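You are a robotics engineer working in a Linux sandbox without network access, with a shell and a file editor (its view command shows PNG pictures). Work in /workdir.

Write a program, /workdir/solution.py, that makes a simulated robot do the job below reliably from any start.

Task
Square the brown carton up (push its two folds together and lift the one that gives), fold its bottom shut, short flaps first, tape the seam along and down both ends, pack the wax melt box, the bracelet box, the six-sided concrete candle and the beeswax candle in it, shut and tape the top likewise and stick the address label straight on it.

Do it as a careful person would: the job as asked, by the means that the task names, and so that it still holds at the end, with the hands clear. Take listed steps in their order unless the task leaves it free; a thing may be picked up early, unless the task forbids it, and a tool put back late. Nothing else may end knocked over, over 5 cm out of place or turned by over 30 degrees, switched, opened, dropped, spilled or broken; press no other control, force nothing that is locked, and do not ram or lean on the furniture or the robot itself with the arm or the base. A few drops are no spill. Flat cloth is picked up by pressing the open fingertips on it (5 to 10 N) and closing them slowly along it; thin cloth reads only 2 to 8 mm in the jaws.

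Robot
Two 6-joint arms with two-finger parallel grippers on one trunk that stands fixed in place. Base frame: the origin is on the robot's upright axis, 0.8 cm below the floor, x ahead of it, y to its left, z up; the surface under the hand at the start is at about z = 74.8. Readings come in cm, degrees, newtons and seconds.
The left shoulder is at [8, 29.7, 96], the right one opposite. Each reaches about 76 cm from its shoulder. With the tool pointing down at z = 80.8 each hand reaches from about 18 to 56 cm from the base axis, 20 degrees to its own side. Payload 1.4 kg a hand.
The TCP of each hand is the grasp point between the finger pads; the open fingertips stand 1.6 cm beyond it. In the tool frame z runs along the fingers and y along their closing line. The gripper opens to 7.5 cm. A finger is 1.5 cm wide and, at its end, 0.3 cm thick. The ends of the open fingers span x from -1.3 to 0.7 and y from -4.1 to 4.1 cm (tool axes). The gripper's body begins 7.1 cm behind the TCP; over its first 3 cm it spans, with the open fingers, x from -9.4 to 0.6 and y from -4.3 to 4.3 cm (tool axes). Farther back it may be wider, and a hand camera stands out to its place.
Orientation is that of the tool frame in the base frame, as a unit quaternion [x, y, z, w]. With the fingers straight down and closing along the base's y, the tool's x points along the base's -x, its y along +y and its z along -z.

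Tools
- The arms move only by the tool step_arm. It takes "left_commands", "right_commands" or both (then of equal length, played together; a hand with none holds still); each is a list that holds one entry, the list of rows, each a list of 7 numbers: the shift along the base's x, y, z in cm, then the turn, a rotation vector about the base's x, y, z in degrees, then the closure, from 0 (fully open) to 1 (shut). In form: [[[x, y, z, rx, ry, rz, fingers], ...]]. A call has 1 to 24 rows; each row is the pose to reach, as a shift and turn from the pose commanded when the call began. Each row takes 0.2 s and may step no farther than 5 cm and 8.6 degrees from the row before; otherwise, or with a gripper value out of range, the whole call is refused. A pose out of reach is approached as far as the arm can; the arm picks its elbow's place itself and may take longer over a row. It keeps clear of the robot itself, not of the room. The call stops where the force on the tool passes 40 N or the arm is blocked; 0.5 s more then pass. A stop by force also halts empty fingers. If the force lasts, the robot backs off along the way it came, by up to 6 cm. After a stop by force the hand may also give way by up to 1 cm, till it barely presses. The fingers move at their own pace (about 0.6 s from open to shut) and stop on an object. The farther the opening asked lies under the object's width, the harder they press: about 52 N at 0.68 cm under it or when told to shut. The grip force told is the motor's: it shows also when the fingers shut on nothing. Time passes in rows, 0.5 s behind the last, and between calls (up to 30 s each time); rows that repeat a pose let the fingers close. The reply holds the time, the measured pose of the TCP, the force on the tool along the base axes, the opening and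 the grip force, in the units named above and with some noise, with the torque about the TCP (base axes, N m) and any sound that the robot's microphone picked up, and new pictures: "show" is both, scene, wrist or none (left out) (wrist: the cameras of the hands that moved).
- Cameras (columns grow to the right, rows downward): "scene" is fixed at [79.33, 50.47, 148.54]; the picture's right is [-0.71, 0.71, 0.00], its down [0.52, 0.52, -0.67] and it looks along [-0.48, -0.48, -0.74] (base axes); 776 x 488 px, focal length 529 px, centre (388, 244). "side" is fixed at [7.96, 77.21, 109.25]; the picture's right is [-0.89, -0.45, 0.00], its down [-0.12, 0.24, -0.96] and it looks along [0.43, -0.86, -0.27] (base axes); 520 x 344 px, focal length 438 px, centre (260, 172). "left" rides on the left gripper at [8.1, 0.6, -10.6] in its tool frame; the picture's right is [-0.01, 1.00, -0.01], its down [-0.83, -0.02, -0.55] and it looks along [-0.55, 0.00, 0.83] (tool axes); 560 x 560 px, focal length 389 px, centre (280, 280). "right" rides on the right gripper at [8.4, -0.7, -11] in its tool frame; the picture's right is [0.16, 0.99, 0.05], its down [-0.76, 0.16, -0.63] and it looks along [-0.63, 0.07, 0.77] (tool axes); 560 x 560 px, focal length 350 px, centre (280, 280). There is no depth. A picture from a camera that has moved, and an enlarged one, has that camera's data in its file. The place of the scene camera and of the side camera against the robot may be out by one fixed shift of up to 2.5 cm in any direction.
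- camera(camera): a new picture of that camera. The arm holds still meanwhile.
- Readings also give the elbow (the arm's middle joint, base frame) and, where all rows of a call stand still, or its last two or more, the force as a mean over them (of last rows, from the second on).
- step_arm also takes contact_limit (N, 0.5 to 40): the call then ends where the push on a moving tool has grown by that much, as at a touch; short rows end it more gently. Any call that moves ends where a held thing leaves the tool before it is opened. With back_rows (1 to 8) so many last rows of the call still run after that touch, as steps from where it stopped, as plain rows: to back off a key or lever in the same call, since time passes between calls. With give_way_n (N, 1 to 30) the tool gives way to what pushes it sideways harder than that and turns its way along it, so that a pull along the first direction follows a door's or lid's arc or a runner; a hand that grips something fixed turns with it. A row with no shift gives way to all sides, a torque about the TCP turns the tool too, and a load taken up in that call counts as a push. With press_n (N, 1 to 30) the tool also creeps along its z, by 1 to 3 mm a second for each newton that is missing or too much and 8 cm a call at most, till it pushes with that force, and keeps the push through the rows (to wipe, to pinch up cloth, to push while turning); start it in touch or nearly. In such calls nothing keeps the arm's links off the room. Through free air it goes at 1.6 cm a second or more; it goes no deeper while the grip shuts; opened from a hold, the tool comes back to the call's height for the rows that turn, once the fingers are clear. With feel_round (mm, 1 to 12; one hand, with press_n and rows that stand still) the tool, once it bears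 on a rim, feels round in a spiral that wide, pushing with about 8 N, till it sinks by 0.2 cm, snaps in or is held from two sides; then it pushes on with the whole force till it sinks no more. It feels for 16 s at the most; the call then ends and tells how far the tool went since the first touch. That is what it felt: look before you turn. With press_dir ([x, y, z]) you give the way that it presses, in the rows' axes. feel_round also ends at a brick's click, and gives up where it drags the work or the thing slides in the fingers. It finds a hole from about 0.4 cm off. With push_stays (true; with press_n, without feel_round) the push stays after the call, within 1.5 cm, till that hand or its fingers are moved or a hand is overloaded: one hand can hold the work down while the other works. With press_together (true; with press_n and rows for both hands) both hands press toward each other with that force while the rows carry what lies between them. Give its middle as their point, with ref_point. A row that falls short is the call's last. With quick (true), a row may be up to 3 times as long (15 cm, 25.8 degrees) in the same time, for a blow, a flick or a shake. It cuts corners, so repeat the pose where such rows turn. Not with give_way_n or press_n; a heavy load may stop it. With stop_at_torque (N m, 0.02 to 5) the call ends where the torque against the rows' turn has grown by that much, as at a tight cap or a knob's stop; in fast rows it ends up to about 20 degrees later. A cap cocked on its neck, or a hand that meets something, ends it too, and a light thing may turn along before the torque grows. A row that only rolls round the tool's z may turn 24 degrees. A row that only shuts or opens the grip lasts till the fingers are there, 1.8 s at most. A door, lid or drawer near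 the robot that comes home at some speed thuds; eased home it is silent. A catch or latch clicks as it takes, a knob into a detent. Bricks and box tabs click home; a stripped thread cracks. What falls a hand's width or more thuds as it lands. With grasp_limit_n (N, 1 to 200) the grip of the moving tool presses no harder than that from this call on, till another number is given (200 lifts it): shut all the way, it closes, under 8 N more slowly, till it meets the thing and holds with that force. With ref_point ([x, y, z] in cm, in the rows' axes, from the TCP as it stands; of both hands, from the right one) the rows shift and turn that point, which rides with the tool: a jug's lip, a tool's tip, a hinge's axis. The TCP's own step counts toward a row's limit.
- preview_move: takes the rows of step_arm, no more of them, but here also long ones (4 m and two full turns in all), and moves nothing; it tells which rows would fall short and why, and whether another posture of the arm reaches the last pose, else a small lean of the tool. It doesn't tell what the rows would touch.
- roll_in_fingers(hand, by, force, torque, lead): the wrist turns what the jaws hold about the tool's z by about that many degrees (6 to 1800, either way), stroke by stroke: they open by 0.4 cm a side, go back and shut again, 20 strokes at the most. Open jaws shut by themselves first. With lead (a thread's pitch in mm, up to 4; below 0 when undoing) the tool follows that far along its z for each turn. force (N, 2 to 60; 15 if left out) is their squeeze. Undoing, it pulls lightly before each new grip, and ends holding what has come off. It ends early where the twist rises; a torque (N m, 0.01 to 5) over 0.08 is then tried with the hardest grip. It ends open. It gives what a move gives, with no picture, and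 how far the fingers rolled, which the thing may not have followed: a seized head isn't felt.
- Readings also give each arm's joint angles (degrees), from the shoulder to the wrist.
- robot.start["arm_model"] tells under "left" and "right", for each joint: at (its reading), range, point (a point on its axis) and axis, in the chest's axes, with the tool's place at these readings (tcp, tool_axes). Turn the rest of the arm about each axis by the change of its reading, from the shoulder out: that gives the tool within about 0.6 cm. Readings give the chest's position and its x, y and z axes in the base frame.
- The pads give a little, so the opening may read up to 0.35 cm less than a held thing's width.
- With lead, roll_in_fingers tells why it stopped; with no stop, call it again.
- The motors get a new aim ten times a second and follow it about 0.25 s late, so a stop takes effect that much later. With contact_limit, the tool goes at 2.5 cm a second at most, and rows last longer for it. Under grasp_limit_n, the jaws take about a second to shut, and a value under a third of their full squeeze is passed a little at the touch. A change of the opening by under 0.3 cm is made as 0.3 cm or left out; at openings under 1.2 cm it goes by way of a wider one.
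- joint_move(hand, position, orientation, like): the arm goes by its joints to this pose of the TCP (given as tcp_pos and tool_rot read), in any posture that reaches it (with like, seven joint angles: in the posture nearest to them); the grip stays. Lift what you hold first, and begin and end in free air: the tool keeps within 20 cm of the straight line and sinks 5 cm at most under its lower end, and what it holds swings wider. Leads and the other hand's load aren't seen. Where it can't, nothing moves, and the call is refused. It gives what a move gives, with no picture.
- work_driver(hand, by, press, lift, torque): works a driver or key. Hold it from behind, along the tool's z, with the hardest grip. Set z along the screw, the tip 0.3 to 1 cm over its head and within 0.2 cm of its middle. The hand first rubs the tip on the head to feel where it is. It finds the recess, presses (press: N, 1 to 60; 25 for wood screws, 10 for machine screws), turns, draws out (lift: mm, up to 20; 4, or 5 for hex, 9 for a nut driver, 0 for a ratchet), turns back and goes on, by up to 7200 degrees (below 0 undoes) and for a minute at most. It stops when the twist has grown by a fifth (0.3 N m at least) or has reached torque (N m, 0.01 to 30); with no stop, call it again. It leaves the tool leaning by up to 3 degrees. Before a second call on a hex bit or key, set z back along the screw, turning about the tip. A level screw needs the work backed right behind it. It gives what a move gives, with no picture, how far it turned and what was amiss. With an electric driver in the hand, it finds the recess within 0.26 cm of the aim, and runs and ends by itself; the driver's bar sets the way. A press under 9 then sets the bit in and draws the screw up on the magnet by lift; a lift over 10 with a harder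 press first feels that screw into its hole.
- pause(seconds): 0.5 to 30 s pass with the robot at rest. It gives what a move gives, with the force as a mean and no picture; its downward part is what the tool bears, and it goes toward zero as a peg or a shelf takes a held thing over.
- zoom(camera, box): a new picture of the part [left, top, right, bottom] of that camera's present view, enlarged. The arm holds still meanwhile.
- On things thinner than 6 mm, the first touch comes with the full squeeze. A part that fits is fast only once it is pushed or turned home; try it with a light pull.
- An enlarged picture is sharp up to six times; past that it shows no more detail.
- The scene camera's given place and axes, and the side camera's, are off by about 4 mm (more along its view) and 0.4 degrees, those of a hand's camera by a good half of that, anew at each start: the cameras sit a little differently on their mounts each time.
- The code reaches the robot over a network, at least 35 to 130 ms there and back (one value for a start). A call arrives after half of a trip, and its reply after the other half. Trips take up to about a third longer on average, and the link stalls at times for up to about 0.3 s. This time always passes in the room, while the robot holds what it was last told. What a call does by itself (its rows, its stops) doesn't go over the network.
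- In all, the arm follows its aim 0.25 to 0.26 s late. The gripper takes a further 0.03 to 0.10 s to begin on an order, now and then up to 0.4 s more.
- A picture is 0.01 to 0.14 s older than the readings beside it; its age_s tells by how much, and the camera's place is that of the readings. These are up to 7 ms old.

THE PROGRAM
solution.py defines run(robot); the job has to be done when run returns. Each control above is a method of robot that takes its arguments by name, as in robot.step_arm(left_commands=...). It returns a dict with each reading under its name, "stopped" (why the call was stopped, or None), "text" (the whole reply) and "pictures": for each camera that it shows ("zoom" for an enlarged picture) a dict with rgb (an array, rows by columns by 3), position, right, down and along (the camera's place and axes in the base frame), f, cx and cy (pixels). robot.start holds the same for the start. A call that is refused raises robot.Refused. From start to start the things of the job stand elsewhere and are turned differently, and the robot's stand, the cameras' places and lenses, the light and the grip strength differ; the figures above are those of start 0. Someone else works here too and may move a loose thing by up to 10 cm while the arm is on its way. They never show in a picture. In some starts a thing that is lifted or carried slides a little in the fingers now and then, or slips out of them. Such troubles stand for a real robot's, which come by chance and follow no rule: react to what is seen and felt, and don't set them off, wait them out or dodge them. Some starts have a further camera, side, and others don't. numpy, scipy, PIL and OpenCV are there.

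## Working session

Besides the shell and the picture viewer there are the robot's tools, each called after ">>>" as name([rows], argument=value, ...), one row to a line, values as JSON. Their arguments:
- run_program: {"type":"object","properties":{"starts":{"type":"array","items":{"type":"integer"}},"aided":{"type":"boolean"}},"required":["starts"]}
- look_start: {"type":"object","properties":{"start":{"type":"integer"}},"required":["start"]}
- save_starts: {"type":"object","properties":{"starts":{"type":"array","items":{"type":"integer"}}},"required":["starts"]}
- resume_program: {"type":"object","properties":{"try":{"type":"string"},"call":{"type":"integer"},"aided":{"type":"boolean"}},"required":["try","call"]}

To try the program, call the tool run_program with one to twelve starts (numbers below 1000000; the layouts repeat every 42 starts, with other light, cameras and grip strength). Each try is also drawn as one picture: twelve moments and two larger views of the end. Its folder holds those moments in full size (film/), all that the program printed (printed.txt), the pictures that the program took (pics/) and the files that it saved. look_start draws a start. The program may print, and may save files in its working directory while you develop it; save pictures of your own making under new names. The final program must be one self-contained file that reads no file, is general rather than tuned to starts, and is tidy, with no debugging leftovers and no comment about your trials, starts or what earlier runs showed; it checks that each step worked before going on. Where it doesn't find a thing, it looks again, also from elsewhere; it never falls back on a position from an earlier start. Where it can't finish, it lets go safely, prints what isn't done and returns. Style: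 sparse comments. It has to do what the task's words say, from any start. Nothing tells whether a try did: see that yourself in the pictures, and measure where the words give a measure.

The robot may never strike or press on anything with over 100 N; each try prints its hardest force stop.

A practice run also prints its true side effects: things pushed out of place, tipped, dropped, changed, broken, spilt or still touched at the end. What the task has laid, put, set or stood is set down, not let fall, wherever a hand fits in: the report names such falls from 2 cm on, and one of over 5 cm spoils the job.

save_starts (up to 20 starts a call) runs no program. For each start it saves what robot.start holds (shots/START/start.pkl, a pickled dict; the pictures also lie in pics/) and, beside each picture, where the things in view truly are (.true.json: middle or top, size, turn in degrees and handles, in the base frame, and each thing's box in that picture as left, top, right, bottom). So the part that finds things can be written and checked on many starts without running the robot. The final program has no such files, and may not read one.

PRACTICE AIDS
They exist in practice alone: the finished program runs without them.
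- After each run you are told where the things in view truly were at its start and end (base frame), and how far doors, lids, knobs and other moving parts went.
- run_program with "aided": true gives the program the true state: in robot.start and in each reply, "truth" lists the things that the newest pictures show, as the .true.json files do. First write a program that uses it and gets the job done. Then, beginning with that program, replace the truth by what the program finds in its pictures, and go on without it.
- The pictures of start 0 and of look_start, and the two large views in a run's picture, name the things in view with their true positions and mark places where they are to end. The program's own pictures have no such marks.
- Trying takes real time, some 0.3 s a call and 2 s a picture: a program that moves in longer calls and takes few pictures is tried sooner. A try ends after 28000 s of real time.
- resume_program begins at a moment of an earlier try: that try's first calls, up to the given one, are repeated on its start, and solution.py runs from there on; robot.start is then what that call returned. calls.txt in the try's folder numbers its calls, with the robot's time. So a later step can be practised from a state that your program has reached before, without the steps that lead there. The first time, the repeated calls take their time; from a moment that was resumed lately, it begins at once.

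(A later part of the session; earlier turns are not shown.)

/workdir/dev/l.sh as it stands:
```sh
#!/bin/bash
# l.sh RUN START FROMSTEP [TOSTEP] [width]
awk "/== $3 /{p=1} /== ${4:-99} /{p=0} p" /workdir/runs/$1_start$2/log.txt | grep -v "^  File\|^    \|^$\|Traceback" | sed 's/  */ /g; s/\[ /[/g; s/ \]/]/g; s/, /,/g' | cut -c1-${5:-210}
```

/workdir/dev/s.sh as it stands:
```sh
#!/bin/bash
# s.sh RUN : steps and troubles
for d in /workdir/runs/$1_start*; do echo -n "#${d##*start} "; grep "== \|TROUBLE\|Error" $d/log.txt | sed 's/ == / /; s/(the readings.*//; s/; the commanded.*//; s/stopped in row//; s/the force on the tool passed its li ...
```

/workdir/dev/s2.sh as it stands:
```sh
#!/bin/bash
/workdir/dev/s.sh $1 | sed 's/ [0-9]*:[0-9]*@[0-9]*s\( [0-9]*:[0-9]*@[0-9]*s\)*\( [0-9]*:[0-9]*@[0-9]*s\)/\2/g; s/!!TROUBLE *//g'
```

```bash
cd /workdir && dev/l.sh 088 104 8 10 300 | sed -E 's/B[-0-9,]+ //' | grep -v "look:" | cut -c1-190 | head -120
```

```text
297 621s == 8 turn_over
297 621s side 0.003328965979100194 0.0 12.0 [0.04 0.2 -0.98] 10.0
297 621s side 0.17136043181806818 -36.0 12.0 [-0.61 -0.06 -0.79] 8.0
298 627s carry_by_walls:2011 L[43.5 5.9 86.2] F[-1 0 4] w0.00 m10 C[45.7,2.9,86.5] y-146 t90 w89/- T1,-0,-0,- 
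299 630s carry_by_walls:2011 R[56.1 -13. 86.5] F[-12 4 3] w0.00 m8 C[45.7,2.9,86.5] y-146 t90 w89/91 T-,-,-0,6 
300 633s carry_by_walls:2019 L[45.6 2.9 87.] F[-4 8 1] w0.00 m12 R[54.2 -9.9 86.4] F[-5 -4 2] w0.00 m7 C[45.8,3.1,86.5] y-145 t89 w89/91 T-,-,-0,6 
300 633s slack 0.18
301 638s carry_by_walls:2019 L[42.9 7.7 86.9] F[-2 9 4] w0.00 m14 R[43.2 -7.8 86.] F[4 -10 -6] w0.00 m10 C[43.3,7.9,86.5] y-177 t90 w89/91 T-,-,0,5 
301 638s slack 0.22
302 640s carry_by_walls:2019 L[42.4 11.3 86.5] F[-4 -2 2] w0.00 m11 R[43.9 -11.3 86.5] F[1 1 -5] w0.00 m10 C[43.1,7.9,86.5] y-177 t90 w89/91 T-,-,0,5 
302 640s slack -6.98
302 640s side 0.2550932740187002 0.0 8.0 [-0.02 0.14 -0.99] 7.0
302 640s side 0.07085835876477639 -8.0 12.0 [-0.17 -0.18 -0.97] 8.0
303 642s carry_by_walls:2011 L[38.9 11.1 82.7] F[-1 0 3] w0.00 m8 C[43.1,7.9,86.5] y-177 t90 w-/91 T-,-0,0,5 
304 644s carry_by_walls:2011 R[40.6 -11.6 82.8] F[-5 2 3] w0.00 m8 C[43.1,7.9,86.5] y-177 t90 w-/91 T-,-0,0,5 
305 647s carry_by_walls:2019 L[38.8 7.5 82.9] F[0 8 3] w0.00 m10 R[39.8 -7.9 83.] F[-3 -8 4] w0.00 m10 C[43.4,7.8,86.6] y-177 t90 w-/91 T-,-0,0,5 
305 647s slack 0.25
307 657s carry_by_walls:2019 L[38.9 7.5 93.6] F[6 8 -3] w0.00 m13 R[40. -7.9 93.8] F[-6 -7 0] w0.00 m11 C[40.6,7.6,87.9] y4 t90 w-/91 T-,-0,0,5 
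307 657s slack 0.31
309 664s carry_by_walls:2019 L[43.4 7.7 89.2] F[-6 9 4] w0.00 m8 R[44.6 -7.6 89.1] F[-5 -7 2] w0.00 m11 C[41.1,7.7,84.0] y3 t91 w-/91 T-,-0,0,5 
309 664s slack 0.32
310 667s carry_by_walls:2019 L[46.9 7.9 82.8] F[-5 8 3] w0.00 m11 R[47.9 -7.3 82.7] F[-2 -9 3] w0.00 m11 C[41.8,7.7,79.6] y3 t90 w-/91 T-,-0,0,5 
310 667s slack 0.42
311 670s carry_by_walls:2019 L[46.8 11.6 82.2] F[-1 -2 -3] w0.00 m7 R[48.4 -11. 82.6] F[2 -1 0] w0.00 m8 C[41.9,7.7,79.1] y4 t90 w-/91 T-,-0,0,5 
311 670s slack -6.92
316 675s tube 0.56 [42.61 -0.03 73.73 4.98 180.] ERR[0. -0.1 0.3] 1 C[41.9,7.7,79.1] y4 t90 w89/91 T1,-0,0,5
317 677s == 9 open_top
322 680s watch 0.64 [42.4 -0. 73.7 3.7 91.2 0.3 2.2 5.1 0.2 90.] ERR[-0.2 -0.1 0.3] -0 C[41.9,7.7,79.1] y4 t90 w89/91 T1,-0,0,5
322 680s site [44. 9. 73.73 65.] flaw 0.1 cost 1.0 [49. 9. 45. 26. 12. 33. 8.] [39. 9. 50. 37. 27.]
323 686s stand_by:797 L[18.8 51.7 100.9] F[1 2 0] w0.00 m21 C[41.9,7.7,79.1] y4 t90 w89/91 T1,-0,0,5 
324 691s carry:1732 R[41. -7. 94.5] F[0 0 2] w4.99 m15 C[41.9,7.7,79.1] y4 t90 w89/91 T1,-0,0,5 
325 693s carry:1733 R[43.8 -7.5 88.6] F[0 1 2] w4.99 m44 C[41.9,7.7,79.1] y4 t90 w89/91 T1,-0,0,5 
326 695s take:1183 R[43.8 -7.4 88.6] F[-1 0 2] w0.29 m44 C[42.0,7.7,79.1] y3 t90 w89/91 T1,-0,0,5 
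328 701s carry:1736 R[51.4 6.9 88.9] F[-6 -6 -1] w0.29 m41 C[37.9,12.7,79.1] y63 t89 w89/91 T1,-0,0,6 
329 702s carry:1738 R[51.4 6.9 88.9] F[-4 -4 -2] w0.29 m42 C[37.8,12.7,79.1] y63 t90 w89/91 T1,-0,0,6 
330 704s release:1194 R[51.4 6.9 88.9] F[0 0 0] w4.00 m42 C[37.8,12.7,79.1] y63 t90 w89/91 T1,-0,0,6 
331 705s carry:1740 R[50. 4.8 94.7] F[4 4 -1] w4.00 m42 C[37.8,12.7,79.1] y63 t90 w89/91 T1,-0,0,6 
336 710s watch 0.63 [44.7 9.3 73.7 63.4 90.8 0.7 1.2 5.9 0.4 90.] ERR[0. -0.1 0.3] 0 C[37.8,12.7,79.1] y63 t90 w89/91 T1,-0,0,6
337 714s open_top:2110 L[46.6 17.5 94.2] F[-7 2 -3] w0.00 m23 C[37.8,12.7,79.1] y63 t90 w89/91 T1,-0,0,6 
338 717s open_top:2110 R[39.1 2.7 94.1] F[1 3 2] w0.00 m4 C[37.8,12.7,79.1] y63 t90 w89/91 T1,-0,0,6 
340 725s open_top:2111 L[49.4 23.2 82.9] F[1 2 7] w0.00 m36 R[36.2 -2.9 83.] F[-4 -5 6] w0.00 m16 C[37.8,12.6,79.1] y63 t90 w89/- T-111,-108,0,6 
342 734s open_top:2113 L[49.2 22.1 93.5] F[0 0 -3] w0.00 m26 R[37. -1.8 93.9] F[-5 -7 -3] w0.00 m14 C[38.0,12.7,79.1] y63 t90 w89/91 T-66,-63,0,6 
347 738s watch 0.65 [44.8 9.2 73.7 63.1 91.1 0.6 -64.3 6.7 -64.2 90.] ERR[-0.1 -0.2 0.3] 0 C[38.0,12.7,79.1] y63 t90 w89/91 T-66,-63,0,6
```

```bash
cd /workdir && for r in 07[0-9] 08[0-9] 090; do for d in runs/${r}_start*; do [ -f $d/rec.pkl ] || continue; s=${d##*start}; rr=${d#runs/}; rr=${rr%%_*}; l=$(dev/l.sh $rr $s 10 10 400 2>/dev/null| sed -n 2p | grep -oE "T[-0-9,]+ *$"); [ -n "$l" ] && echo -n "$rr/$s:$(echo $l | cut -d, -f3,4) "; done; done; echo
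```

```text
(no output)
```

```bash
cd /workdir && cat dev/l.sh; dev/l.sh 088 104 10 11 300 | sed -E 's/B[-0-9,]+ //' | grep -v "look:" | cut -c1-170 | head -90
```

```text
#!/bin/bash
# l.sh RUN START FROMSTEP [TOSTEP] [width]
awk "/== $3 /{p=1} /== ${4:-99} /{p=0} p" /workdir/runs/$1_start$2/log.txt | grep -v "^  File\|^    \|^$\|Traceback" | sed 's/  */ /g; s/\[ /[/g; s/ \]/]/g; s/, /,/g' | cut -c1-${5:-210}
348 740s == 10 pack
349 745s stand_by:797 R[27.5 -42.5 101.] F[3 -1 2] w0.00 m17 C[38.0,12.7,79.1] y63 t90 w89/91 T-66,-63,0,6 
352 747s see wax melt box 0.72 [37.66 31.84 73.73 73.8 0. 0. 1.01] ERR[-0.3 -0.1 0.1] -0 k0.98
352 747s pack wax melt box [5.46 -1. 0.7 0.] flaw 0.2 pick 0.4 [25. 25. 25. 25.] [0.94 1.1 1.06 2.06] 0.0 0.9537243811478892 0.0 11.0 17.9
353 754s pick:1214 L[37.3 31. 80.5] F[-1 1 2] w7.28 m5 C[38.0,12.7,79.1] y63 t90 w-/91 T-,-63,0,6 
354 754s see wax melt box 0.79 [37.9 32. 73.73 73.57 0. 0. 1.01] ERR[-0.1 0.1 0.1] -0 k0.98
354 754s see wax melt box 0.8 [37.83 31.93 73.73 73.65 0. 0. 1.01] ERR[-0.2 0. 0.1] -0 k0.98
355 758s pick:1220 L[37.5 31.2 74.9] F[0 -1 3] w7.28 m14 C[38.0,12.7,79.1] y63 t90 w-/91 T-,-63,0,6 
355 758s down 0.08136493068832351
356 758s see wax melt box 0.77 [37.93 32.13 73.73 73.75 0. 0. 1.01] ERR[-0.1 0.2 0.1] -0 k0.98
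357 760s take:1183 L[37.5 31.3 74.8] F[3 -1 1] w5.31 m14 C[38.0,12.7,79.1] y63 t90 w-/91 T-,-63,0,6 
358 762s pick:1225 L[37.6 31.2 80.5] F[0 0 -5] w5.31 m14 C[38.0,12.7,79.1] y63 t90 w-/91 T-,-63,0,6 
360 770s pack_one:2170 L[47.7 13. 87.5] F[0 0 2] w5.31 m6 C[38.0,12.7,79.1] y63 t90 w89/91 T-,-63,0,6 
361 770s watch 0.59 [44.6 9.2 73.7 63.3 91.2 -0.4 -64.6 7.7 -64. 90.] ERR[-0.3 -0.2 0.3] 0 C[38.0,12.7,79.1] y63 t90 w89/91 T-,-63,0,6
362 770s inhand wax melt box 0.78 [-0.2 0.1 0. -0.1 -1.2 -0.2] ERR[-0. -0. 0.1] 28 k0.98
363 770s refine 0.5069731800766284 [0.08 0.22 0. -0.57 0.44 2.58 0. -2.21 -4.65 0.] ERR[-0.2 0.1 0.3] -0
364 772s lower_into_slot:2186 L[46.9 13.3 86.4] F[7 -4 -1] w5.31 m26 C[38.0,12.7,79.1] y63 t90 w89/91 T-,-63,0,6 
365 773s settle:1175 L[47.8 12.9 87.] F[-8 5 -1] w5.31 m26 C[38.0,12.7,79.1] y63 t90 w89/91 T-,-63,0,6 
366 774s settle:1175 L[47.3 13.3 86.6] F[5 -3 0] w5.31 m26 C[38.0,12.7,79.1] y63 t90 w89/91 T-,-63,0,6 
367 776s settle:1175 L[47.5 13.1 86.7] F[0 -1 -3] w5.31 m26 C[38.0,12.7,79.1] y63 t90 w89/91 T-,-63,0,6 
368 780s lower_into_slot:2188 L[47.4 13.2 76.4] F[-2 1 2] w5.31 m26 C[38.0,12.7,79.1] y63 t90 w-/91 T-,-63,0,6 
368 780s lag [-0. 0.07 0.22]
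369 782s lower_into_slot:2194 L[47.6 13.6 76.4] F[0 -1 1] w5.31 m25 C[38.0,12.7,79.1] y63 t90 w-/91 T-,-63,0,6 
370 782s release:1194 L[47.7 13.6 76.4] F[1 -1 2] w6.32 m25 C[38.0,12.7,79.1] y63 t90 w-/91 T-,-63,0,6 
371 785s lower_into_slot:2197 L[47.7 13.1 86.6] F[1 0 -4] w6.32 m26 C[38.0,12.7,79.1] y63 t90 w89/91 T-,-63,0,6 
374 787s see wax melt box 0.78 [48.08 14.04 74.43 62.82 0. 0. 1.01] ERR[-0.1 -0.3 0.1] -0 k0.98
374 787s packed [5.63 -0.88 0.7 0.09] [5.46 -1. 0.7 0.]
377 791s see bracelet box 0.75 [49.76 46.15 73.73 104.65 0. 0. 1.] ERR[-0.1 -0. 0.] 1 k0.98
377 791s pack bracelet box [5.63 -0.88 3.36 180.] flaw 0.0 pick 0.0 [23. 23. 23. 21.] [1.52 1.19 1.48 2.2] 0.0 0.0 0.0 6.0 -1.6
378 797s pick:1214 L[50. 45.8 80.7] F[-8 -4 0] w7.51 m27 C[38.0,12.7,79.1] y63 t90 w-/91 T-,-63,0,- 
379 797s see bracelet box 0.71 [49.81 46.2 73.73 104.52 0. 0. 1.] ERR[-0.1 -0. 0.] 1 k0.98
379 797s see bracelet box 0.76 [49.84 46.22 73.73 104.55 0. 0. 1.] ERR[-0.1 0. 0.] 1 k0.98
380 801s pick:1220 L[49.9 45.8 75.5] F[0 0 3] w7.51 m30 C[38.0,12.7,79.1] y63 t90 w-/91 T-,-63,0,- 
380 801s down 0.3990735792516631
381 801s see bracelet box 0.76 [49.83 46.12 73.73 104.55 0. 0. 1.] ERR[-0.1 -0.1 0.] 1 k0.98
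382 803s take:1183 L[50. 45.9 75.3] F[-10 -3 1] w5.60 m36 C[38.0,12.7,79.1] y63 t90 w-/91 T-,-63,0,- 
383 805s pick:1225 L[49.9 45.9 80.8] F[2 0 -3] w5.60 m26 C[38.0,12.7,79.1] y63 t90 w-/91 T-,-63,0,- 
385 816s pack_one:2170 L[48. 14.6 87.7] F[3 0 1] w5.60 m15 C[38.0,12.7,79.1] y63 t90 w89/91 T-,-63,0,6 
386 816s watch 0.59 [44.6 9.2 73.7 63.2 91.3 -0.3 -64.1 17.9 -63.9 90.] ERR[-0.3 -0.2 0.3] 0 C[38.0,12.7,79.1] y63 t90 w89/91 T-,-63,0,6
387 816s inhand bracelet box 0.8 [0.1 0.1 -0.1 -0. -2.3 -0.] ERR[-0. -0.2 0.] 27 k0.98
388 816s refine 0.5114521170787155 [0.08 0.07 0. -0.42 0.24 2.75 0. 3.58 -4.88 0.] ERR[-0.2 -0.1 0.3] -0
389 818s lower_into_slot:2186 L[47.6 14.4 86.6] F[8 -4 0] w5.60 m24 C[38.0,12.7,79.1] y63 t90 w89/91 T-,-63,0,6 
390 819s settle:1175 L[48.3 14.1 87.1] F[-5 3 -3] w5.60 m24 C[38.0,12.7,79.1] y63 t90 w89/91 T-,-63,0,6 
391 820s settle:1175 L[47.9 14.4 86.9] F[7 -5 0] w5.60 m24 C[38.0,12.7,79.1] y63 t90 w89/91 T-,-63,0,6 
392 824s lower_into_slot:2188 L[47.9 14.4 79.4] F[1 0 2] w5.60 m24 C[38.0,12.7,79.1] y63 t90 w-/91 T-,-63,0,6 
392 824s lag [-0.03 0.11 0.33]
393 825s lower_into_slot:2194 L[48.1 14.8 79.3] F[-1 0 1] w5.60 m23 C[38.0,12.7,79.1] y63 t90 w-/91 T-,-63,0,6 
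394 826s release:1194 L[48.2 14.8 79.4] F[-1 1 2] w6.61 m23 C[38.0,12.7,79.1] y63 t90 w-/91 T-,-63,0,6 
395 828s lower_into_slot:2197 L[48.1 14.5 86.8] F[0 0 -3] w6.61 m24 C[38.0,12.7,79.1] y63 t90 w89/91 T-,-63,0,6 
398 830s see bracelet box 0.8 [48.02 14.14 77.08 422.4 0. 0. 1.] ERR[0. -0.2 0.] 0 k0.98
398 830s packed [5.8 -0.74 3.36 359.59] [5.63 -0.88 3.36 180.]
401 833s see concrete candle 0.72 [59.74 37.04 73.73 26.76 0. 0. 1.04] ERR[-0.2 -0.2 0.1] -0 k1.00
401 833s pack concrete candle [-6.79 -1.3 0.7 -230.] flaw 3.4 pick 3.3 [17. 17. 17. 17.] [0.13 0.1 -0.08 0.39] -20.0 0.0 0.0 -11.0 5.1
404 836s see concrete candle 0.72 [59.71 37. 73.73 86.12 0. 0. 1.04] ERR[-0.2 -0.2 0.1] -1 k1.00
404 836s shift concrete candle [52. 40. 73.73 105.] flaw 0.0 price 0.1 [21. 12. 51. 41.] 15.0 0.0 0.0
405 840s pick:1214 L[59.8 37.1 81.8] F[-13 -2 0] w7.22 m13 C[38.0,12.7,79.1] y63 t90 w-/91 T-,-63,0,6 
406 840s see concrete candle 0.77 [59.85 37.13 73.73 86.88 0. 0. 1.04] ERR[-0.1 -0.1 0.1] -0 k1.00
406 840s see concrete candle 0.77 [59.86 37.1 73.73 86.83 0. 0. 1.04] ERR[-0. -0.1 0.1] -0 k1.00
407 843s pick:1220 L[59.6 37.2 76.4] F[-1 0 3] w7.22 m15 C[38.0,12.7,79.1] y63 t90 w-/91 T-,-63,0,6 
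407 843s down 0.23016658375944132
408 843s see concrete candle 0.78 [59.81 37.17 73.73 87.04 0. 0. 1.04] ERR[-0.1 -0. 0.1] 0 k1.00
409 846s take:1183 L[59.6 37.1 75.9] F[0 -1 0] w5.25 m20 C[38.0,12.7,79.1] y63 t90 w-/91 T-,-63,0,6 
410 848s pick:1225 L[59.6 37.1 81.6] F[4 0 -4] w5.25 m10 C[38.0,12.7,79.1] y63 t90 w-/91 T-,-63,0,6 
411 850s put:1255 L[51.3 39.6 80.7] F[9 1 -2] w5.25 m21 C[38.0,12.7,79.1] y63 t90 w-/91 T-,-63,0,6 
412 850s inhand concrete candle 0.78 [0.3 0.1 0.3 -0.1 -0.4 -0.] ERR[-0.1 -0. 0.2] -14 k1.00
413 852s put:1257 L[51.4 39.5 76.] F[1 1 2] w5.25 m51 C[38.0,12.7,79.1] y63 t90 w-/91 T-,-63,0,6 
414 853s release:1194 L[51.5 39.6 76.] F[-8 0 1] w7.16 m51 C[38.0,12.7,79.1] y63 t90 w-/91 T-,-63,0,6 
415 854s put:1259 L[51.8 39.6 81.] F[-1 0 -3] w7.16 m42 C[38.0,12.7,79.1] y63 t90 w-/91 T-,-63,0,6 
418 856s see concrete candle 0.71 [51.65 39.9 73.73 104.38 0. 0. 1.04] ERR[-0.2 -0.1 0.1] 0 k1.00
418 856s pack concrete candle [-6.79 -0.8 0.7 0.] flaw 1.2 pick 0.0 [21. 21. 21. 21.] [0.71 0.54 0.47 0.89] 0.0 0.0 0.0 -11.0 5.1
419 861s pick:1214 L[51.6 39.8 81.7] F[3 0 1] w7.16 m26 C[38.0,12.7,79.1] y63 t90 w-/91 T-,-63,0,6 
420 861s see concrete candle 0.77 [51.75 39.94 73.73 104.28 0. 0. 1.04] ERR[-0. -0.1 0.1] 0 k1.00
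420 861s see concrete candle 0.79 [51.78 39.98 73.73 104.29 0. 0. 1.04] ERR[-0. -0. 0.1] 0 k1.00
421 864s pick:1220 L[51.7 39.8 76.5] F[0 0 2] w7.16 m29 C[38.0,12.7,79.1] y63 t90 w-/91 T-,-63,0,6 
421 864s down 0.2647591897124357
422 864s see concrete candle 0.73 [51.73 39.86 73.73 104.23 0. 0. 1.04] ERR[-0.1 -0.1 0.1] 0 k1.00
423 867s take:1183 L[51.7 39.8 76.4] F[5 2 2] w5.28 m29 C[38.0,12.7,79.1] y63 t90 w-/91 T-,-63,0,6 
424 869s pick:1225 L[51.6 39.8 81.7] F[0 0 -5] w5.28 m25 C[38.0,12.7,79.1] y63 t90 w-/91 T-,-63,0,6 
426 877s pack_one:2170 L[43.7 0.5 90.8] F[0 4 22] w5.37 m15 C[38.3,12.8,79.2] y62 t90 w89/91 T-65,-63,0,13 
427 877s watch 0.62 [44.9 9.2 73.7 62.1 91.2 0.2 -62.3 37.5 -63.6 90.] ERR[-0.3 -0.2 0.2] 0 C[38.3,12.8,79.2] y62 t90 w89/91 T-65,-63,0,13
428 877s inhand concrete candle 0.31 [-0.3 0. 0.5 -0.1 -20.4 0.] ERR[0.3 0.2 -2.3] -4 k1.00
429 877s refine 0.39598600382914106 [-0.46 0.01 0. -1.73 0.73 0. -2.01 0.46 0. 0.] ERR[-0.7 -0. 0.3] -2
430 880s lower_into_slot:2186 L[40.1 2.9 88.2] F[3 -2 5] w5.34 m23 C[38.3,12.8,79.1] y62 t90 w89/91 T-65,-,0,56 
431 880s settle:1175 L[41.2 2.6 88.4] F[-10 4 4] w5.34 m23 C[38.7,12.3,79.1] y64 t90 w89/91 T-65,-,0,53 
432 882s settle:1175 L[41.2 2.7 88.3] F[-1 -2 6] w5.34 m24 C[38.7,12.3,79.1] y64 t90 w89/91 T-65,-,0,54 
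433 883s settle:1175 L[41.1 2.7 88.2] F[0 -3 6] w5.34 m24 C[38.7,12.3,79.1] y64 t90 w89/91 T-65,-,0,56 
434 888s lower_into_slot:2188 !!STOP stopped in row 11 (left hand): the force on the tool changed by as much as was asked; the commanded pose now lies on the row's line,a
434 888s !!TROUBLE stopped in row 11 (left hand): the force on the tool changed by as much as was asked; the commanded pose now lies on the row's line,as far along as the
435 891s withdraw:2337 L[37.4 3.4 97.] F[1 1 -5] w5.28 m19 C[38.7,12.4,79.1] y62 t90 w89/91 T-65,-63,-4,68 
437 897s put:1255 L[51.9 40.1 81.2] F[-9 -3 -1] w5.28 m17 C[38.7,12.4,79.1] y62 t90 w-/91 T-,-63,-4,68 
```

```bash
cd /workdir && for d in runs/07[0-9]_start* runs/08[0-9]_start* runs/090_start*; do [ -f $d/rec.pkl ] || continue; s=${d##*start}; rr=${d#runs/}; rr=${rr%%_*}; l=$(dev/l.sh $rr $s 10 11 400 2>/dev/null| sed -n 2p | grep -oE "T[-0-9,]+ *$"); [ -n "$l" ] && echo -n "$rr/$s:$(echo $l | cut -d, -f3,4) "; done; echo
```

```text
073/0:13,0 073/1:0,-1 073/10:0,-0 073/11:0,0 073/2:0,3 073/5:1,0 073/6:1,1 074/0:1,1 074/20:0,-1 074/21:1,0 074/22:1,-0 074/23:0,2 074/8:0,0 075/2:1,3 075/46:1,5 075/48:1,5 075/49:1,-0 075/5:0,0 075/55:0,-0 075/56:0,-1 076/42:22,2 076/43:1,0 076/45:-1,1 076/47:1,5 076/50:1,0 076/52:0,1 076/54:1,1 080/45:0,0 080/47:0,5 080/53:0,1 080/54:0,-0 080/57:1,1 080/59:0,5 080/60:1,-0 080/61:0,2 081/45:0,0 081/58:0,0 081/59:0,5 081/62:1,0 081/63:0,2 081/64:0,5 081/84:1,1 081/85:0,1 082/24:1,0 082/25:0,2 082/26:1,2 082/27:0,-1 082/28:0,-0 082/29:1,1 082/30:0,-1 082/31:1,-0 082/86:0,-0 082/87:-1,-0 082/89:0,0 083/26:0,3 083/27:0,0 083/66:0,-0 083/68:1,2 083/70:0,-0 083/72:-0,-0 083/87:-0,-1 083/88:0,4 083/90:0,5 083/91:0,0 083/92:0,3 083/93:1,4 084/100:1,1 084/101:0,-0 084/102:0,4 084/27:0,-1 084/70:0,4 084/87:1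,-1 084/94:0,1 084/95:1,-0 084/96:0,5 084/97:0,0 084/98:0,0 084/99:-0,0 086/39:0,1 088/103:1,0 088/104:0,6 088/105:0,0 088/106:1,0 088/107:0,6 088/108:0,4 088/110:1,1 088/123:0,1 088/165:0,0 088/207:0,-0 088/81:0,1 089/111:0,1 089/112:0,-0 089/113:1,6 089/114:0,1 089/115:1,3 089/116:0,-1 089/117:0,6 089/118:0,0 089/119:1,-0 089/120:0,6 089/146:0,1 089/151:1,1 090/126:0,1 090/127:-0,4 090/128:0,2 090/129:1,4 090/130:-0,0 090/131:0,-1 090/132:1,0 090/133:0,2 090/134:0,-1 090/135:1,4 090/136:1,0 090/137:-0,5 
```

```bash
cd /workdir && dev/s2.sh 073 | grep "#0 "; dev/s2.sh 076 | grep "#42 "; for x in "073 0" "076 42"; do dev/l.sh $x 8 12 300 | grep -E "^[0-9]+ [0-9]+s (==|[a-z_]+:[0-9]+ )" | awk '{t=$NF; if ($3=="==") print; else {split(t,a,","); k=a[3]; if (k!="-" && k!=last) {print $1,$2,$3,t}; if (k!="-") last=k}}'; done; dev/l.sh 090 127 2 3 220 | sed -n 20,50p | sed -E 's/B[-0-9,]+ //'
```

```text
#0 9:269@586s [279 609s the wax melt box is not in the fingers] [330 700s 5 (left hand):  47 N ] 10:380@792s [389 812s 7 (right hand):  44 N ] [406 836s 23 (right hand):  46 N ] [424 864s 6 (right hand):  49 N ] [441 891s 23 (right hand):  47 N ] 
#42 9:314@629s [385 755s the concrete candle is out of reach] [398 783s 8 (left hand): the force on the tool changed by as much as was asked] 15:654@1281s 
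243 530s == 8 open_top
269 586s == 9 pack
330 700s pick:1094 T-,-62,20,0
331 703s withdraw:1997 T-,-62,13,0
380 792s == 10 fold_top_short_flaps
389 812s bend_short_flaps:1538 t9
390 814s withdraw:1997 T-16,3,13,0
406 836s bend_short_flaps:1538 t
407 839s withdraw:1997 T-15,3,13,0
424 864s bend_short_flaps:1538 t90
425 868s withdraw:1997 T2,-14,14,0
441 891s bend_short_flaps:1538 y70
283 570s == 8 open_top
284 571s look:829 T1,0,-1,6
314 629s == 9 pack
396 779s pick:1156 T-,-63,13,5
398 783s pick:1160 T-,-63,45,5
399 786s withdraw:2176 T-64,-63,16,5
410 800s pick:1156 T-,-63,21,5
425 826s pack_one:2040 T-64,-,20,4
461 878s pack_one:2040 T-,-,22,2
467 884s == 10 fold_top_short_flaps
478 905s crease_long_flap:1666 T-64,-63,-8,2
479 906s crease_long_flap:1667 T-64,-63,-3,2
509 968s == 11 fold_long_flaps
545 1060s fold_left_flap:1724 T90,90,87,90
547 1065s fold_left_flap:1727 T90,90,88,90
548 1067s look:829 T90,90,89,90
107 192s look:850 R[31.2 -6.4 93.2] F[1 0 -3] w0.89 m31 C[39.3,11.7,73.7] y-93 t0 w29/151 T0,-,0,0 
109 192s tube 0.55 [39.25 11.68 73.61 -93.38 28.64] ERR[-0.1 -0. 0.1] -0 C[39.3,11.7,73.7] y-93 t0 w29/151 T0,-,-,0
110 196s bend_over:1615 L[39.6 24.9 77.2] F[-6 -2 2] w0.00 m26 C[39.3,11.7,73.7] y-93 t0 w29/151 T0,-,0,- 
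111 198s bend_over:1616 R[37.3 -14.2 82.8] F[0 0 3] w3.49 m35 C[39.3,11.7,73.7] y-93 t0 w29/151 T0,-0,-,0 
112 204s bend_over:1619 !!STOP stopped in row 24 (right hand): the force on the tool passed its limit at 40 N (the readings are from after the stop); the commanded pose is now the measured one L[39.5 22.8 73.7] F[5 3 -2]
112 204s !!TROUBLE stopped in row 24 (right hand): the force on the tool passed its limit at 40 N (the readings are from after the stop); the commanded pose is now the measured one
114 208s move:689 L[40. 24.3 83.8] F[-3 1 -2] w0.00 m27 C[39.8,14.6,79.5] y-93 t24 w71/109 T0,-0,-,0 
114 208s withdraw:2362 L[40. 24.3 83.8] F[-3 1 -2] w0.00 m27 C[39.8,14.6,79.5] y-93 t24 w71/109 T0,-0,-,0 
116 210s look:850 L[35.3 18.8 94.4] F[3 1 -2] w0.00 m8 C[34.3,16.0,74.1] y-88 t2 w28/152 T0,1,-,0 
119 212s look:850 R[32.9 -5.1 89.8] F[3 2 -2] w2.15 m38 C[34.3,16.1,73.7] y-88 t0 w28/152 T0,1,-,0 
121 212s tube 0.48 [34.3 15.87 73.61 -88.13 27.85] ERR[0. -0.2 0.1] -0 C[34.3,16.1,73.7] y-88 t0 w28/152 T0,-,-0,0
121 212s tube 0.48 [34.32 15.87 73.61 -88.14 27.84] ERR[0. -0.2 0.1] -0 C[34.3,16.1,73.7] y-88 t0 w28/152 T0,-,-0,0
121 212s tube 0.48 [34.32 15.87 73.61 -88.13 27.84] ERR[0. -0.2 0.1] -0 C[34.3,16.1,73.7] y-88 t0 w28/152 T0,-,-0,0
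122 245s bend_over:1615 L[33.5 28.7 77.4] F[0 -1 2] w0.00 m14 C[34.3,16.1,73.7] y-88 t0 w28/152 T0,-,-0,- 
123 246s bend_over:1616 R[34.9 -10.2 82.6] F[-1 1 2] w3.55 m35 C[34.3,16.1,73.7] y-88 t0 w28/152 T0,-,-0,- 
126 258s move:689 L[33.7 31.5 75.5] F[-3 -3 1] w0.00 m32 R[33.9 16.1 85.5] F[-7 -10 4] w2.06 m31 C[34.7,16.9,74.5] y-88 t4 w135/45 T2,-,-,-0 
126 258s bend_over:1619 L[33.7 31.5 75.5] F[-3 -3 1] w0.00 m32 R[33.9 16.1 85.5] F[-7 -10 4] w2.06 m31 C[34.7,16.9,74.5] y-88 t4 w135/45 T2,-,-,-0 
128 277s bend_over:1622 L[33.6 34. 78.1] F[1 0 -4] w0.00 m24 R[34.6 2.6 91.9] F[6 4 -1] w2.06 m46 C[34.4,15.0,73.7] y-89 t0 w92/88 T1,-,-,-0 
130 280s look:850 L[25.5 26.3 95.8] F[3 2 2] w0.00 m16 C[34.4,15.0,73.7] y-89 t0 w92/88 T1,-,-,-0 
133 282s look:850 R[27.2 4.5 94.] F[5 5 0] w2.06 m45 C[34.4,15.0,73.7] y-89 t0 w92/88 T1,-,-,-0 
135 282s tube 0.59 [34.53 14.94 73.61 -88.91 92.6] ERR[0.1 -0.1 0.1] 0 C[34.4,15.0,73.7] y-89 t0 w92/88 T1,1,-,-0
```

```bash
cd /workdir && dev/l.sh 090 127 2 3 420 | grep -E "^11[0-4] "; grep -l "bend_over.*STOP" runs/0[78]*_start*/log.txt runs/090*/log.txt; for s in 130 137; do echo "#$s"; dev/l.sh 090 $s 7 8 260 | grep -v "look:\|settle" | sed -E 's/B[-0-9,]+ //' | cut -c1-200| head -60; done
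```

```text
110 196s bend_over:1615 L[39.6 24.9 77.2] F[-6 -2 2] w0.00 m26 C[39.3,11.7,73.7] y-93 t0 w29/151 B0,-0,0,0 T0,-,0,- 
111 198s bend_over:1616 R[37.3 -14.2 82.8] F[0 0 3] w3.49 m35 C[39.3,11.7,73.7] y-93 t0 w29/151 B0,-0,-,0 T0,-0,-,0 
112 204s bend_over:1619 !!STOP stopped in row 24 (right hand): the force on the tool passed its limit at 40 N (the readings are from after the stop); the commanded pose is now the measured one L[39.5 22.8 73.7] F[5 3 -2] w0.00 m28 R[38. -4.2 87.1] F[0 0 3] w2.55 m32 C[39.4,12.0,73.8] y-93 t1 w62/118 B0,-0,-,0 T0,-0,-,0 
112 204s !!TROUBLE stopped in row 24 (right hand): the force on the tool passed its limit at 40 N (the readings are from after the stop); the commanded pose is now the measured one
114 208s move:689 L[40. 24.3 83.8] F[-3 1 -2] w0.00 m27 C[39.8,14.6,79.5] y-93 t24 w71/109 B0,-0,-,0 T0,-0,-,0 
114 208s withdraw:2362 L[40. 24.3 83.8] F[-3 1 -2] w0.00 m27 C[39.8,14.6,79.5] y-93 t24 w71/109 B0,-0,-,0 T0,-0,-,0 
runs/090_start127/log.txt
#130
244 523s == 7 tape
245 524s roll:1923 R[48.8 -0.2 108.9] F[13 1 0] w2.18 m24 C[44.1,4.6,86.2] y-147 t90 w90/90 T-,-,-,2 
245 524s roller [14.4 0.1 3.1] 37 true [14.7 -1.5 2.6] 37 -2 89 f [2 1 -1] [0. -0. 0.]
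246 526s roll:1923 R[50. 2.3 106.5] F[10 2 -2] w2.18 m32 C[44.1,4.6,86.2] y-147 t90 w90/90 T-,-,-,2 
246 526s roller [14.5 -0.1 -0.9] 45 true [14.5 -1.9 -1.4] 45 -11 88 f [2 1 -2] [-0. 0. 0.]
247 528s roll:1923 R[51.9 4.4 105.2] F[-12 -4 -8] w2.18 m23 C[44.1,4.6,86.2] y-147 t90 w90/90 T-,-,-,2 
247 528s roller [14.4 0.1 -3.7] 53 true [14.2 -1.5 -4.3] 54 -17 88 f [1 1 -3] [0. -0. 0.]
248 529s run_tape:1935 L[48.4 -5.3 90.5] F[-1 0 31] w0.00 m26 C[44.1,4.5,86.2] y-147 t90 w90/90 T-,-,-,3 
249 531s roll:1923 R[51.6 3.9 105.1] F[1 3 -4] w2.18 m19 C[44.1,4.5,86.2] y-147 t90 w90/90 T-,-,-,3 
249 531s roller [12.2 0.2 -4.6] 58 true [12.6 -1.2 -4.8] 58 -18 89 f [-5 1 -2] [-0.3 -0.2 0.]
250 533s roll:1923 R[51.1 3.2 106.3] F[8 5 -2] w2.18 m22 C[44.1,4.5,86.2] y-147 t90 w90/90 T-,-,-,3 
250 533s roller [11.7 -0.3 -3.3] 58 true [12.4 -1.3 -3.5] 57 -16 89 f [-6 1 -1] [-0.6 0. 0.]
251 534s roll:1923 R[50.4 2.2 107.7] F[-8 2 -10] w2.18 m17 C[44.1,4.5,86.2] y-147 t90 w90/90 T-,-,-,3 
251 534s roller [11.6 -0.6 -1.5] 55 true [12.2 -1.4 -1.7] 54 -12 88 f [-6 1 -1] [-0.6 0.3 0.]
251 534s stretch [False] 
252 536s roll:1923 R[49.3 1.2 109.2] F[5 3 -3] w2.18 m17 C[44.1,4.5,86.2] y-147 t90 w90/91 T-,-,-,3 rip
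252 536s roller [11.1 0.1 0.3] 52 true [11.8 -1. 0.] 52 -6 90 f [-5 0 -1] [-0.6 -0.2 0.]
253 537s roll:1923 R[48.6 -0.3 109.4] F[9 4 -2] w2.18 m16 C[44.1,4.5,86.2] y-147 t90 w89/91 T-,-,-,3 
253 537s roller [10.5 -0.4 0.9] 50 true [11.1 -1.6 0.7] 49 -4 90 f [-5 0 0] [-0.6 -0.5 0.]
254 539s roll:1923 R[46.9 -2.3 109.2] F[7 0 4] w2.18 m16 gap2.0 C[44.1,4.5,86.2] y-147 t90 w89/91 T-,-,-,3 
254 539s roller [8.6 -0.2 1.1] 48 true [9.3 -1.5 1.] 47 1 91 f [-3 -1 -3] [-0.6 -0.9 0.]
255 541s roll:1923 R[45.1 -3.2 108.5] F[6 1 7] w2.18 m21 gap0.3 C[44.1,4.5,86.2] y-147 t90 w89/91 T-,-,-,3 rip
255 541s roller [7.2 0.1 0.7] 46 true [8.3 -1. 1.1] 44 2 91 f [-3 -1 -6] [-0.6 -1. -0.1]
256 542s roll:1923 R[45.2 -3.2 108.5] F[-8 1 1] w2.18 m24 gap0.5 C[44.1,4.5,86.2] y-147 t90 w89/91 T-,-,-,3 
256 542s roller [7.5 0. 0.9] 45 true [8.2 -1.1 1.1] 44 2 92 f [-1 -1 -6] [-0.6 -1. -0.]
257 545s run_tape:1940 L[48. -4.1 93.] F[4 -4 -3] w0.00 m26 gap0.9 C[43.9,4.8,86.2] y-147 t90 w89/91 T-,-,-,0 
258 548s run_tape:1941 L[45.3 1.8 91.5] F[0 0 15] w0.00 m28 gap2.7 C[43.9,4.8,86.2] y-147 t90 w89/91 T-,-,4,- 
259 550s roll:1923 R[42.2 -5. 108.3] F[6 1 6] w2.18 m23 gap2.4 C[43.9,4.8,86.2] y-147 t90 w89/91 T-,-,4,- rip
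259 550s roller [4. 0.2 0.7] 45 true [5. -1.3 1.] 44 2 92 f [-4 -1 -6] [-0.6 -1. -0.2]
260 553s roll:1923 R[39.1 -6.9 108.1] F[4 1 7] w2.18 m24 gap0.8 C[43.9,4.8,86.2] y-147 t90 w89/91 T-,-,4,- rip
260 553s roller [0.6 0.4 0.6] 44 true [1.5 -1.2 0.9] 43 2 92 f [-4 -2 -6] [-0.6 -1. -0.2]
261 555s roll:1923 R[35.2 -9.7 107.5] F[4 2 5] w2.18 m25 gap1.2 C[43.9,4.8,86.2] y-147 t90 w89/91 T-,-,4,- rip
261 555s roller [-3.4 0.2 0.6] 41 true [-2.2 -1.5 1.1] 39 1 92 f [-3 -1 -6] [-0.6 -1. -0.2]
262 558s roll:1923 R[31.2 -12. 106.1] F[5 1 4] w2.18 m23 C[43.9,4.8,86.2] y-147 t90 w89/91 T-,-,4,- rip
262 558s roller [-6.6 0.1 0.6] 36 true [-5.7 -1.6 0.9] 35 0 91 f [-4 -1 -5] [-0.6 -0.6 -0.3]
263 560s roll:1923 R[27.4 -14.2 104.9] F[1 2 4] w2.18 m20 C[43.9,4.8,86.2] y-147 t90 w89/91 T-,-,4,- 
263 560s roller [-9.9 0.1 0.4] 32 true [-9. -1.5 1.] 29 0 90 f [-4 -1 -6] [-0.6 -0.3 -0.4]
264 562s roll:1923 R[27.1 -14. 104.8] F[1 -3 3] w2.18 m19 C[43.9,4.8,86.2] y-147 t90 w89/91 T-,-,4,- 
264 562s roller [-9.9 0.4 0.5] 31 true [-9.1 -1.4 0.8] 29 -1 90 f [1 1 -8] [-0.6 -0.1 -0.3]
264 562s stretch [False,True] ripripriprip
265 566s run_tape:1943 L[45.5 2.7 90.7] F[-3 1 24] w0.00 m31 C[44.2,4.4,86.2] y-147 t90 w89/91 T-,-,1,- rip
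266 568s roll:1923 R[26.2 -15. 104.7] F[2 0 1] w2.18 m17 C[44.3,4.3,86.2] y-147 t90 w89/91 T-,-,-0,- 
266 568s roller [-11. -0. 0.7] 30 true [-10.2 -1.1 0.8] 29 -1 90 f [-1 1 -5] [-0.6 -0.1 -0.3]
267 569s roll:1923 R[24.6 -16. 104.1] F[2 -1 -2] w2.18 m11 C[44.3,4.3,86.2] y-147 t90 w89/91 T-,-,-1,- 
267 569s roller [-13.6 0.1 -0.7] 33 true [-13.1 -0.9 -0.8] 33 -1 90 f [-1 0 0] [-0.6 -0.2 -0.3]
268 570s roll:1923 R[24.7 -16.1 103.] F[3 -2 -3] w2.18 m12 C[44.3,4.3,86.2] y-147 t90 w89/91 T-,-,-1,- 
268 570s roller [-13.1 -0.4 -1.3] 31 true [-12.8 -1.2 -1.6] 31 -2 88 f [-2 0 3] [-0.6 0. -0.3]
269 572s roll:1923 R[25.1 -15.9 102.8] F[-1 -5 -3] w2.18 m10 C[44.3,4.3,86.2] y-147 t90 w89/91 T-,-,-1,- 
269 572s roller [-12.4 -0.5 -1.1] 30 true [-12.3 -1.4 -1.6] 31 -2 88 f [12 5 -5] [-0.5 0.3 -0.3]
270 574s roll:1923 R[24.9 -15.7 100.5] F[-1 -7 -3] w2.18 m9 C[44.3,4.3,86.2] y-147 t90 w89/91 T-,-,-1,- rip
270 574s roller [-12.3 -0.2 -3.3] 29 true [-12.3 -1.1 -3.9] 31 -2 88 f [11 3 -3] [-0.5 0.4 -0.3]
271 576s roll:1923 R[24.8 -15.8 98.1] F[-5 -1 -2] w2.18 m10 C[44.3,4.3,86.2] y-147 t90 w90/90 T-,-,-1,- rip
271 576s roller [-12.4 -0.4 -5.6] 29 true [-12.1 -0.9 -6.] 29 -2 87 f [10 3 -3] [-0.5 0.7 -0.3]
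271 576s stretch [False,True,True] riprip
272 578s roll:1923 R[27.1 -13.7 101.3] F[-11 -1 -7] w2.20 m17 C[44.3,4.3,86.2] y-147 t90 w90/90 T-,-,-1,- 
272 578s roller [-11.9 0. -5.1] 40 true [-12.3 -0.6 -5.9] 42 -2 88 f [7 1 -1] [-0.5 0.7 -0.3]
273 580s roll:1923 R[29.6 -12.2 103.5] F[-12 -4 -6] w2.22 m23 gap2.7 C[44.3,4.2,86.2] y-147 t90 w90/90 T-,-,-1,- snap
273 580s roller [-11.7 0.1 -4.9] 50 true [-12.4 -0.6 -5.7] 53 -3 88 f [9 2 -4] [-0.5 0.6 -0.3]
274 582s roll:1923 R[31.3 -11.2 104.7] F[-12 -4 -5] w2.22 m21 gap1.5 C[44.4,4.2,86.2] y-146 t90 w90/90 T-,-,-1,- 
274 582s roller [-12. -0. -4.8] 57 true [-12.8 -0.4 -5.4] 60 -4 88 f [7 2 -6] [-0.5 0.6 -0.3]
#137
251 544s == 7 tape
252 545s roll:1923 R[49.7 -1.3 110.4] F[13 1 0] w2.19 m21 C[45.3,3.7,87.8] y-147 t90 w90/90 T-,0,-,12 
252 545s roller [14.5 -0.3 2.8] 37 true [14.2 -1.3 2.5] 37 -4 88 f [0 1 0] [0. 0.2 0.]
253 547s roll:1923 R[50.7 1.5 108.3] F[10 1 -1] w2.19 m30 C[45.3,3.7,87.8] y-147 t90 w90/90 T-,0,-,12 
253 547s roller [14.5 0.3 -1.] 45 true [14.1 -1. -1.4] 45 -11 88 f [1 0 -1] [0. 0. 0.]
254 549s roll:1923 R[52.8 3.2 107.] F[-6 -3 -6] w2.19 m26 C[45.3,3.7,87.8] y-147 t90 w90/90 T-,0,-,12 
254 549s roller [14.5 0. -3.8] 53 true [13.9 -1.3 -4.1] 53 -18 88 f [1 1 -2] [0. -0. 0.]
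255 550s run_tape:1935 L[49.8 -6.7 92.2] F[-4 1 26] w0.00 m31 C[45.3,3.7,87.8] y-147 t90 w90/90 T-,0,-,11 
256 552s roll:1923 R[52.5 2.8 106.9] F[-6 0 -6] w2.19 m21 C[45.3,3.7,87.8] y-147 t90 w90/90 T-,0,-,12 
256 552s roller [12.6 -0. -4.5] 58 true [12.5 -1.1 -4.5] 56 -18 88 f [-5 1 -2] [0. -0. 0.]
257 554s roll:1923 R[52.2 2.4 108.1] F[2 4 -5] w2.19 m22 C[45.3,3.7,87.8] y-147 t90 w90/90 T-,0,-,12 rip
257 554s roller [12.4 -0.3 -3.2] 57 true [12.4 -1. -3.3] 55 -17 88 f [-7 1 0] [-0. 0.2 0.]
258 556s roll:1923 R[51.6 1.7 109.7] F[-7 2 -10] w2.19 m14 C[45.3,3.7,87.8] y-147 t90 w90/90 T-,0,-,12 
258 556s roller [12.3 -0.2 -1.3] 55 true [12.4 -1.2 -1.2] 52 -14 88 f [-6 1 -1] [-0. 0.3 0.]
258 556s stretch [True] rip
259 557s roll:1923 R[50.5 0.6 111.2] F[14 4 2] w2.19 m12 C[45.3,3.7,87.8] y-147 t90 w90/90 T-,0,-,12 rip
259 557s roller [11.7 0.4 0.5] 53 true [11.5 -1. 0.3] 51 -8 90 f [-5 0 -1] [-0. -0.5 0.]
260 559s roll:1923 R[49.4 -1.3 112.] F[-1 1 1] w2.19 m11 C[45.3,3.7,87.8] y-147 t90 w90/90 T-,0,-,12 
260 559s roller [10. 0.2 1.3] 52 true [9.4 -1.3 1.] 51 -4 91 f [-1 1 -3] [-0. -1.1 0.]
261 561s roll:1923 R[48.2 -3.5 111.2] F[10 2 5] w2.19 m10 gap1.8 C[45.3,3.7,87.8] y-147 t90 w90/90 T-,0,-,11 
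261 561s roller [8.8 -0.3 1.1] 49 true [8.7 -1.4 1.] 48 0 92 f [-3 -1 -3] [-0. -1.4 0.]
262 563s roll:1923 R[46.7 -4.3 110.3] F[-2 1 0] w2.19 m17 gap0.3 C[45.3,3.7,87.8] y-147 t90 w90/90 T-,0,-,11 rip
262 563s roller [7.9 -0.4 0.6] 46 true [8.1 -1.3 0.9] 45 0 91 f [-3 -2 -5] [-0. -1.1 -0.2]
263 564s roll:1923 R[46.7 -4.1 110.2] F[6 -2 6] w2.19 m21 gap0.4 C[45.3,3.7,87.8] y-147 t90 w90/90 T-,0,-,11 
263 564s roller [8.2 -0.3 0.7] 45 true [8.1 -1.3 0.9] 44 0 91 f [-1 -1 -6] [-0. -0.9 -0.2]
264 567s run_tape:1940 L[49.5 -5.4 94.8] F[6 -4 -3] w0.00 m31 gap0.9 C[45.1,4.0,87.8] y-147 t90 w90/90 T-,0,-,9 
265 570s run_tape:1941 L[46.2 0.8 93.2] F[0 1 16] w0.00 m32 gap2.9 C[45.1,4.0,87.8] y-147 t90 w90/90 T-,0,4,- 
266 572s roll:1923 R[43.5 -5.8 109.8] F[6 0 7] w2.19 m20 gap2.5 C[45.1,4.0,87.8] y-147 t90 w90/90 T-,0,4,- rip
266 572s roller [4.7 0.1 0.4] 45 true [5.2 -1.2 0.9] 43 0 91 f [-4 -1 -6] [-0. -0.8 -0.4]
267 574s roll:1923 R[40.3 -7.6 109.7] F[5 1 6] w2.19 m21 gap0.9 C[45.1,4.0,87.8] y-147 t90 w90/90 T-,0,4,- rip
267 574s roller [1.3 0.4 0.4] 44 true [1.6 -0.9 0.9] 42 0 91 f [-4 -1 -6] [-0. -0.9 -0.4]
268 577s roll:1923 R[36.4 -10.1 109.] F[5 0 6] w2.19 m21 gap1.0 C[45.1,4.0,87.8] y-147 t90 w90/90 T-,0,4,- rip,rip
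268 577s roller [-2.5 0.2 0.4] 41 true [-2.2 -1.1 0.8] 39 0 91 f [-5 -2 -5] [-0. -0.8 -0.4]
269 580s roll:1923 R[32.4 -12.5 107.7] F[5 0 5] w2.19 m21 gap2.4 C[45.1,4.0,87.8] y-147 t90 w90/90 T-,0,4,- rip,rip
269 580s roller [-5.8 0.2 0.4] 36 true [-5.5 -1.1 0.8] 34 -1 90 f [-6 -2 -4] [-0. -0.5 -0.4]
270 582s roll:1923 R[28.8 -14.7 106.6] F[4 -1 5] w2.19 m13 C[45.1,4.0,87.8] y-147 t90 w90/90 T-,0,4,- rip
270 582s roller [-9.1 -0. 0.3] 32 true [-8.8 -1.2 0.8] 29 -1 90 f [-6 -1 -5] [-0. -0.1 -0.5]
271 583s roll:1923 R[28.5 -14.4 106.5] F[1 -4 5] w2.19 m17 C[45.1,4.1,87.8] y-147 t90 w90/90 T-,0,4,- 
271 583s roller [-9. 0.5 0.5] 31 true [-8.9 -0.9 0.8] 29 -1 89 f [0 0 -7] [-0. 0. -0.4]
271 583s stretch [True,True] ripriprip,riprip,riprip
272 588s run_tape:1943 L[46.2 1.6 92.6] F[-1 1 26] w0.00 m28 C[45.3,3.7,87.8] y-147 t90 w90/90 T-,0,1,- 
273 589s roll:1923 R[27.4 -15.5 106.5] F[1 0 2] w2.19 m10 C[45.4,3.6,87.8] y-147 t91 w90/90 T-,0,0,- rip
273 589s roller [-10.4 -0. 0.5] 30 true [-10.2 -0.8 0.7] 29 -2 89 f [-3 0 -4] [-0. 0. -0.4]
274 591s roll:1923 R[25.6 -16.5 105.8] F[5 -3 -2] w2.19 m3 C[45.4,3.6,87.8] y-147 t91 w90/90 T-,0,0,- 
274 591s roller [-13.1 0.2 -0.8] 33 true [-13. -0.7 -1.] 32 -2 89 f [1 1 -1] [-0. -0.1 -0.4]
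275 592s roll:1923 R[25.7 -16.6 104.9] F[0 0 -2] w2.19 m6 C[45.4,3.6,87.8] y-147 t91 w90/90 T-,0,0,- 
275 592s roller [-12.7 -0.1 -1.3] 31 true [-12.6 -0.9 -1.4] 30 -2 88 f [2 1 0] [-0. -0. -0.4]
276 594s roll:1923 R[26.1 -16.4 104.4] F[-2 -7 -2] w2.19 m8 C[45.4,3.5,87.8] y-147 t91 w90/90 T-,0,0,- 
276 594s roller [-12. -0.2 -1.6] 30 true [-12.2 -1.2 -2.1] 31 -3 87 f [6 1 0] [-0.2 0.1 -0.4]
277 595s roll:1923 R[25.9 -16.5 102.2] F[-4 -1 -1] w2.19 m7 C[45.4,3.5,87.8] y-147 t91 w90/90 T-,0,0,- 
277 595s roller [-12.1 -0.3 -3.5] 30 true [-12.2 -1. -4.1] 30 -3 87 f [5 0 1] [-0.2 0.3 -0.4]
278 597s roll:1923 R[25.5 -16.6 99.7] F[-2 -2 -1] w2.19 m8 C[45.4,3.5,87.8] y-147 t91 w90/90 T-,0,0,- 
278 597s roller [-12.1 -0.2 -5.6] 28 true [-12.2 -1. -6.3] 29 -3 86 f [7 2 -2] [-0.3 0.4 -0.4]
278 597s stretch [True,True,False] 
279 600s roll:1923 R[28.1 -14.8 103.] F[-11 0 -9] w2.19 m13 C[45.5,3.5,87.8] y-147 t91 w90/90 T-,0,0,- 
279 600s roller [-11.7 -0.1 -5.2] 40 true [-12.2 -0.8 -5.9] 41 -4 88 f [7 1 -1] [-0.3 0.5 -0.4]
280 602s roll:1923 R[30.5 -13.1 105.1] F[-12 -2 -8] w2.19 m20 gap2.5 C[45.5,3.5,87.8] y-147 t91 w90/90 T-,0,-0,- snap
280 602s roller [-11.5 -0.1 -5.1] 50 true [-12.4 -0.5 -5.8] 51 -4 87 f [7 1 -2] [-0.3 0.6 -0.4]
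281 604s roll:1923 R[32.2 -12. 106.2] F[-12 -3 -6] w2.19 m17 gap1.2 C[45.5,3.5,87.8] y-147 t91 w90/90 T-,0,-0,- 
281 604s roller [-11.7 -0. -5.1] 57 true [-12.8 -0.4 -5.7] 59 -5 87 f [5 1 -2] [-0.3 0.6 -0.4]
```

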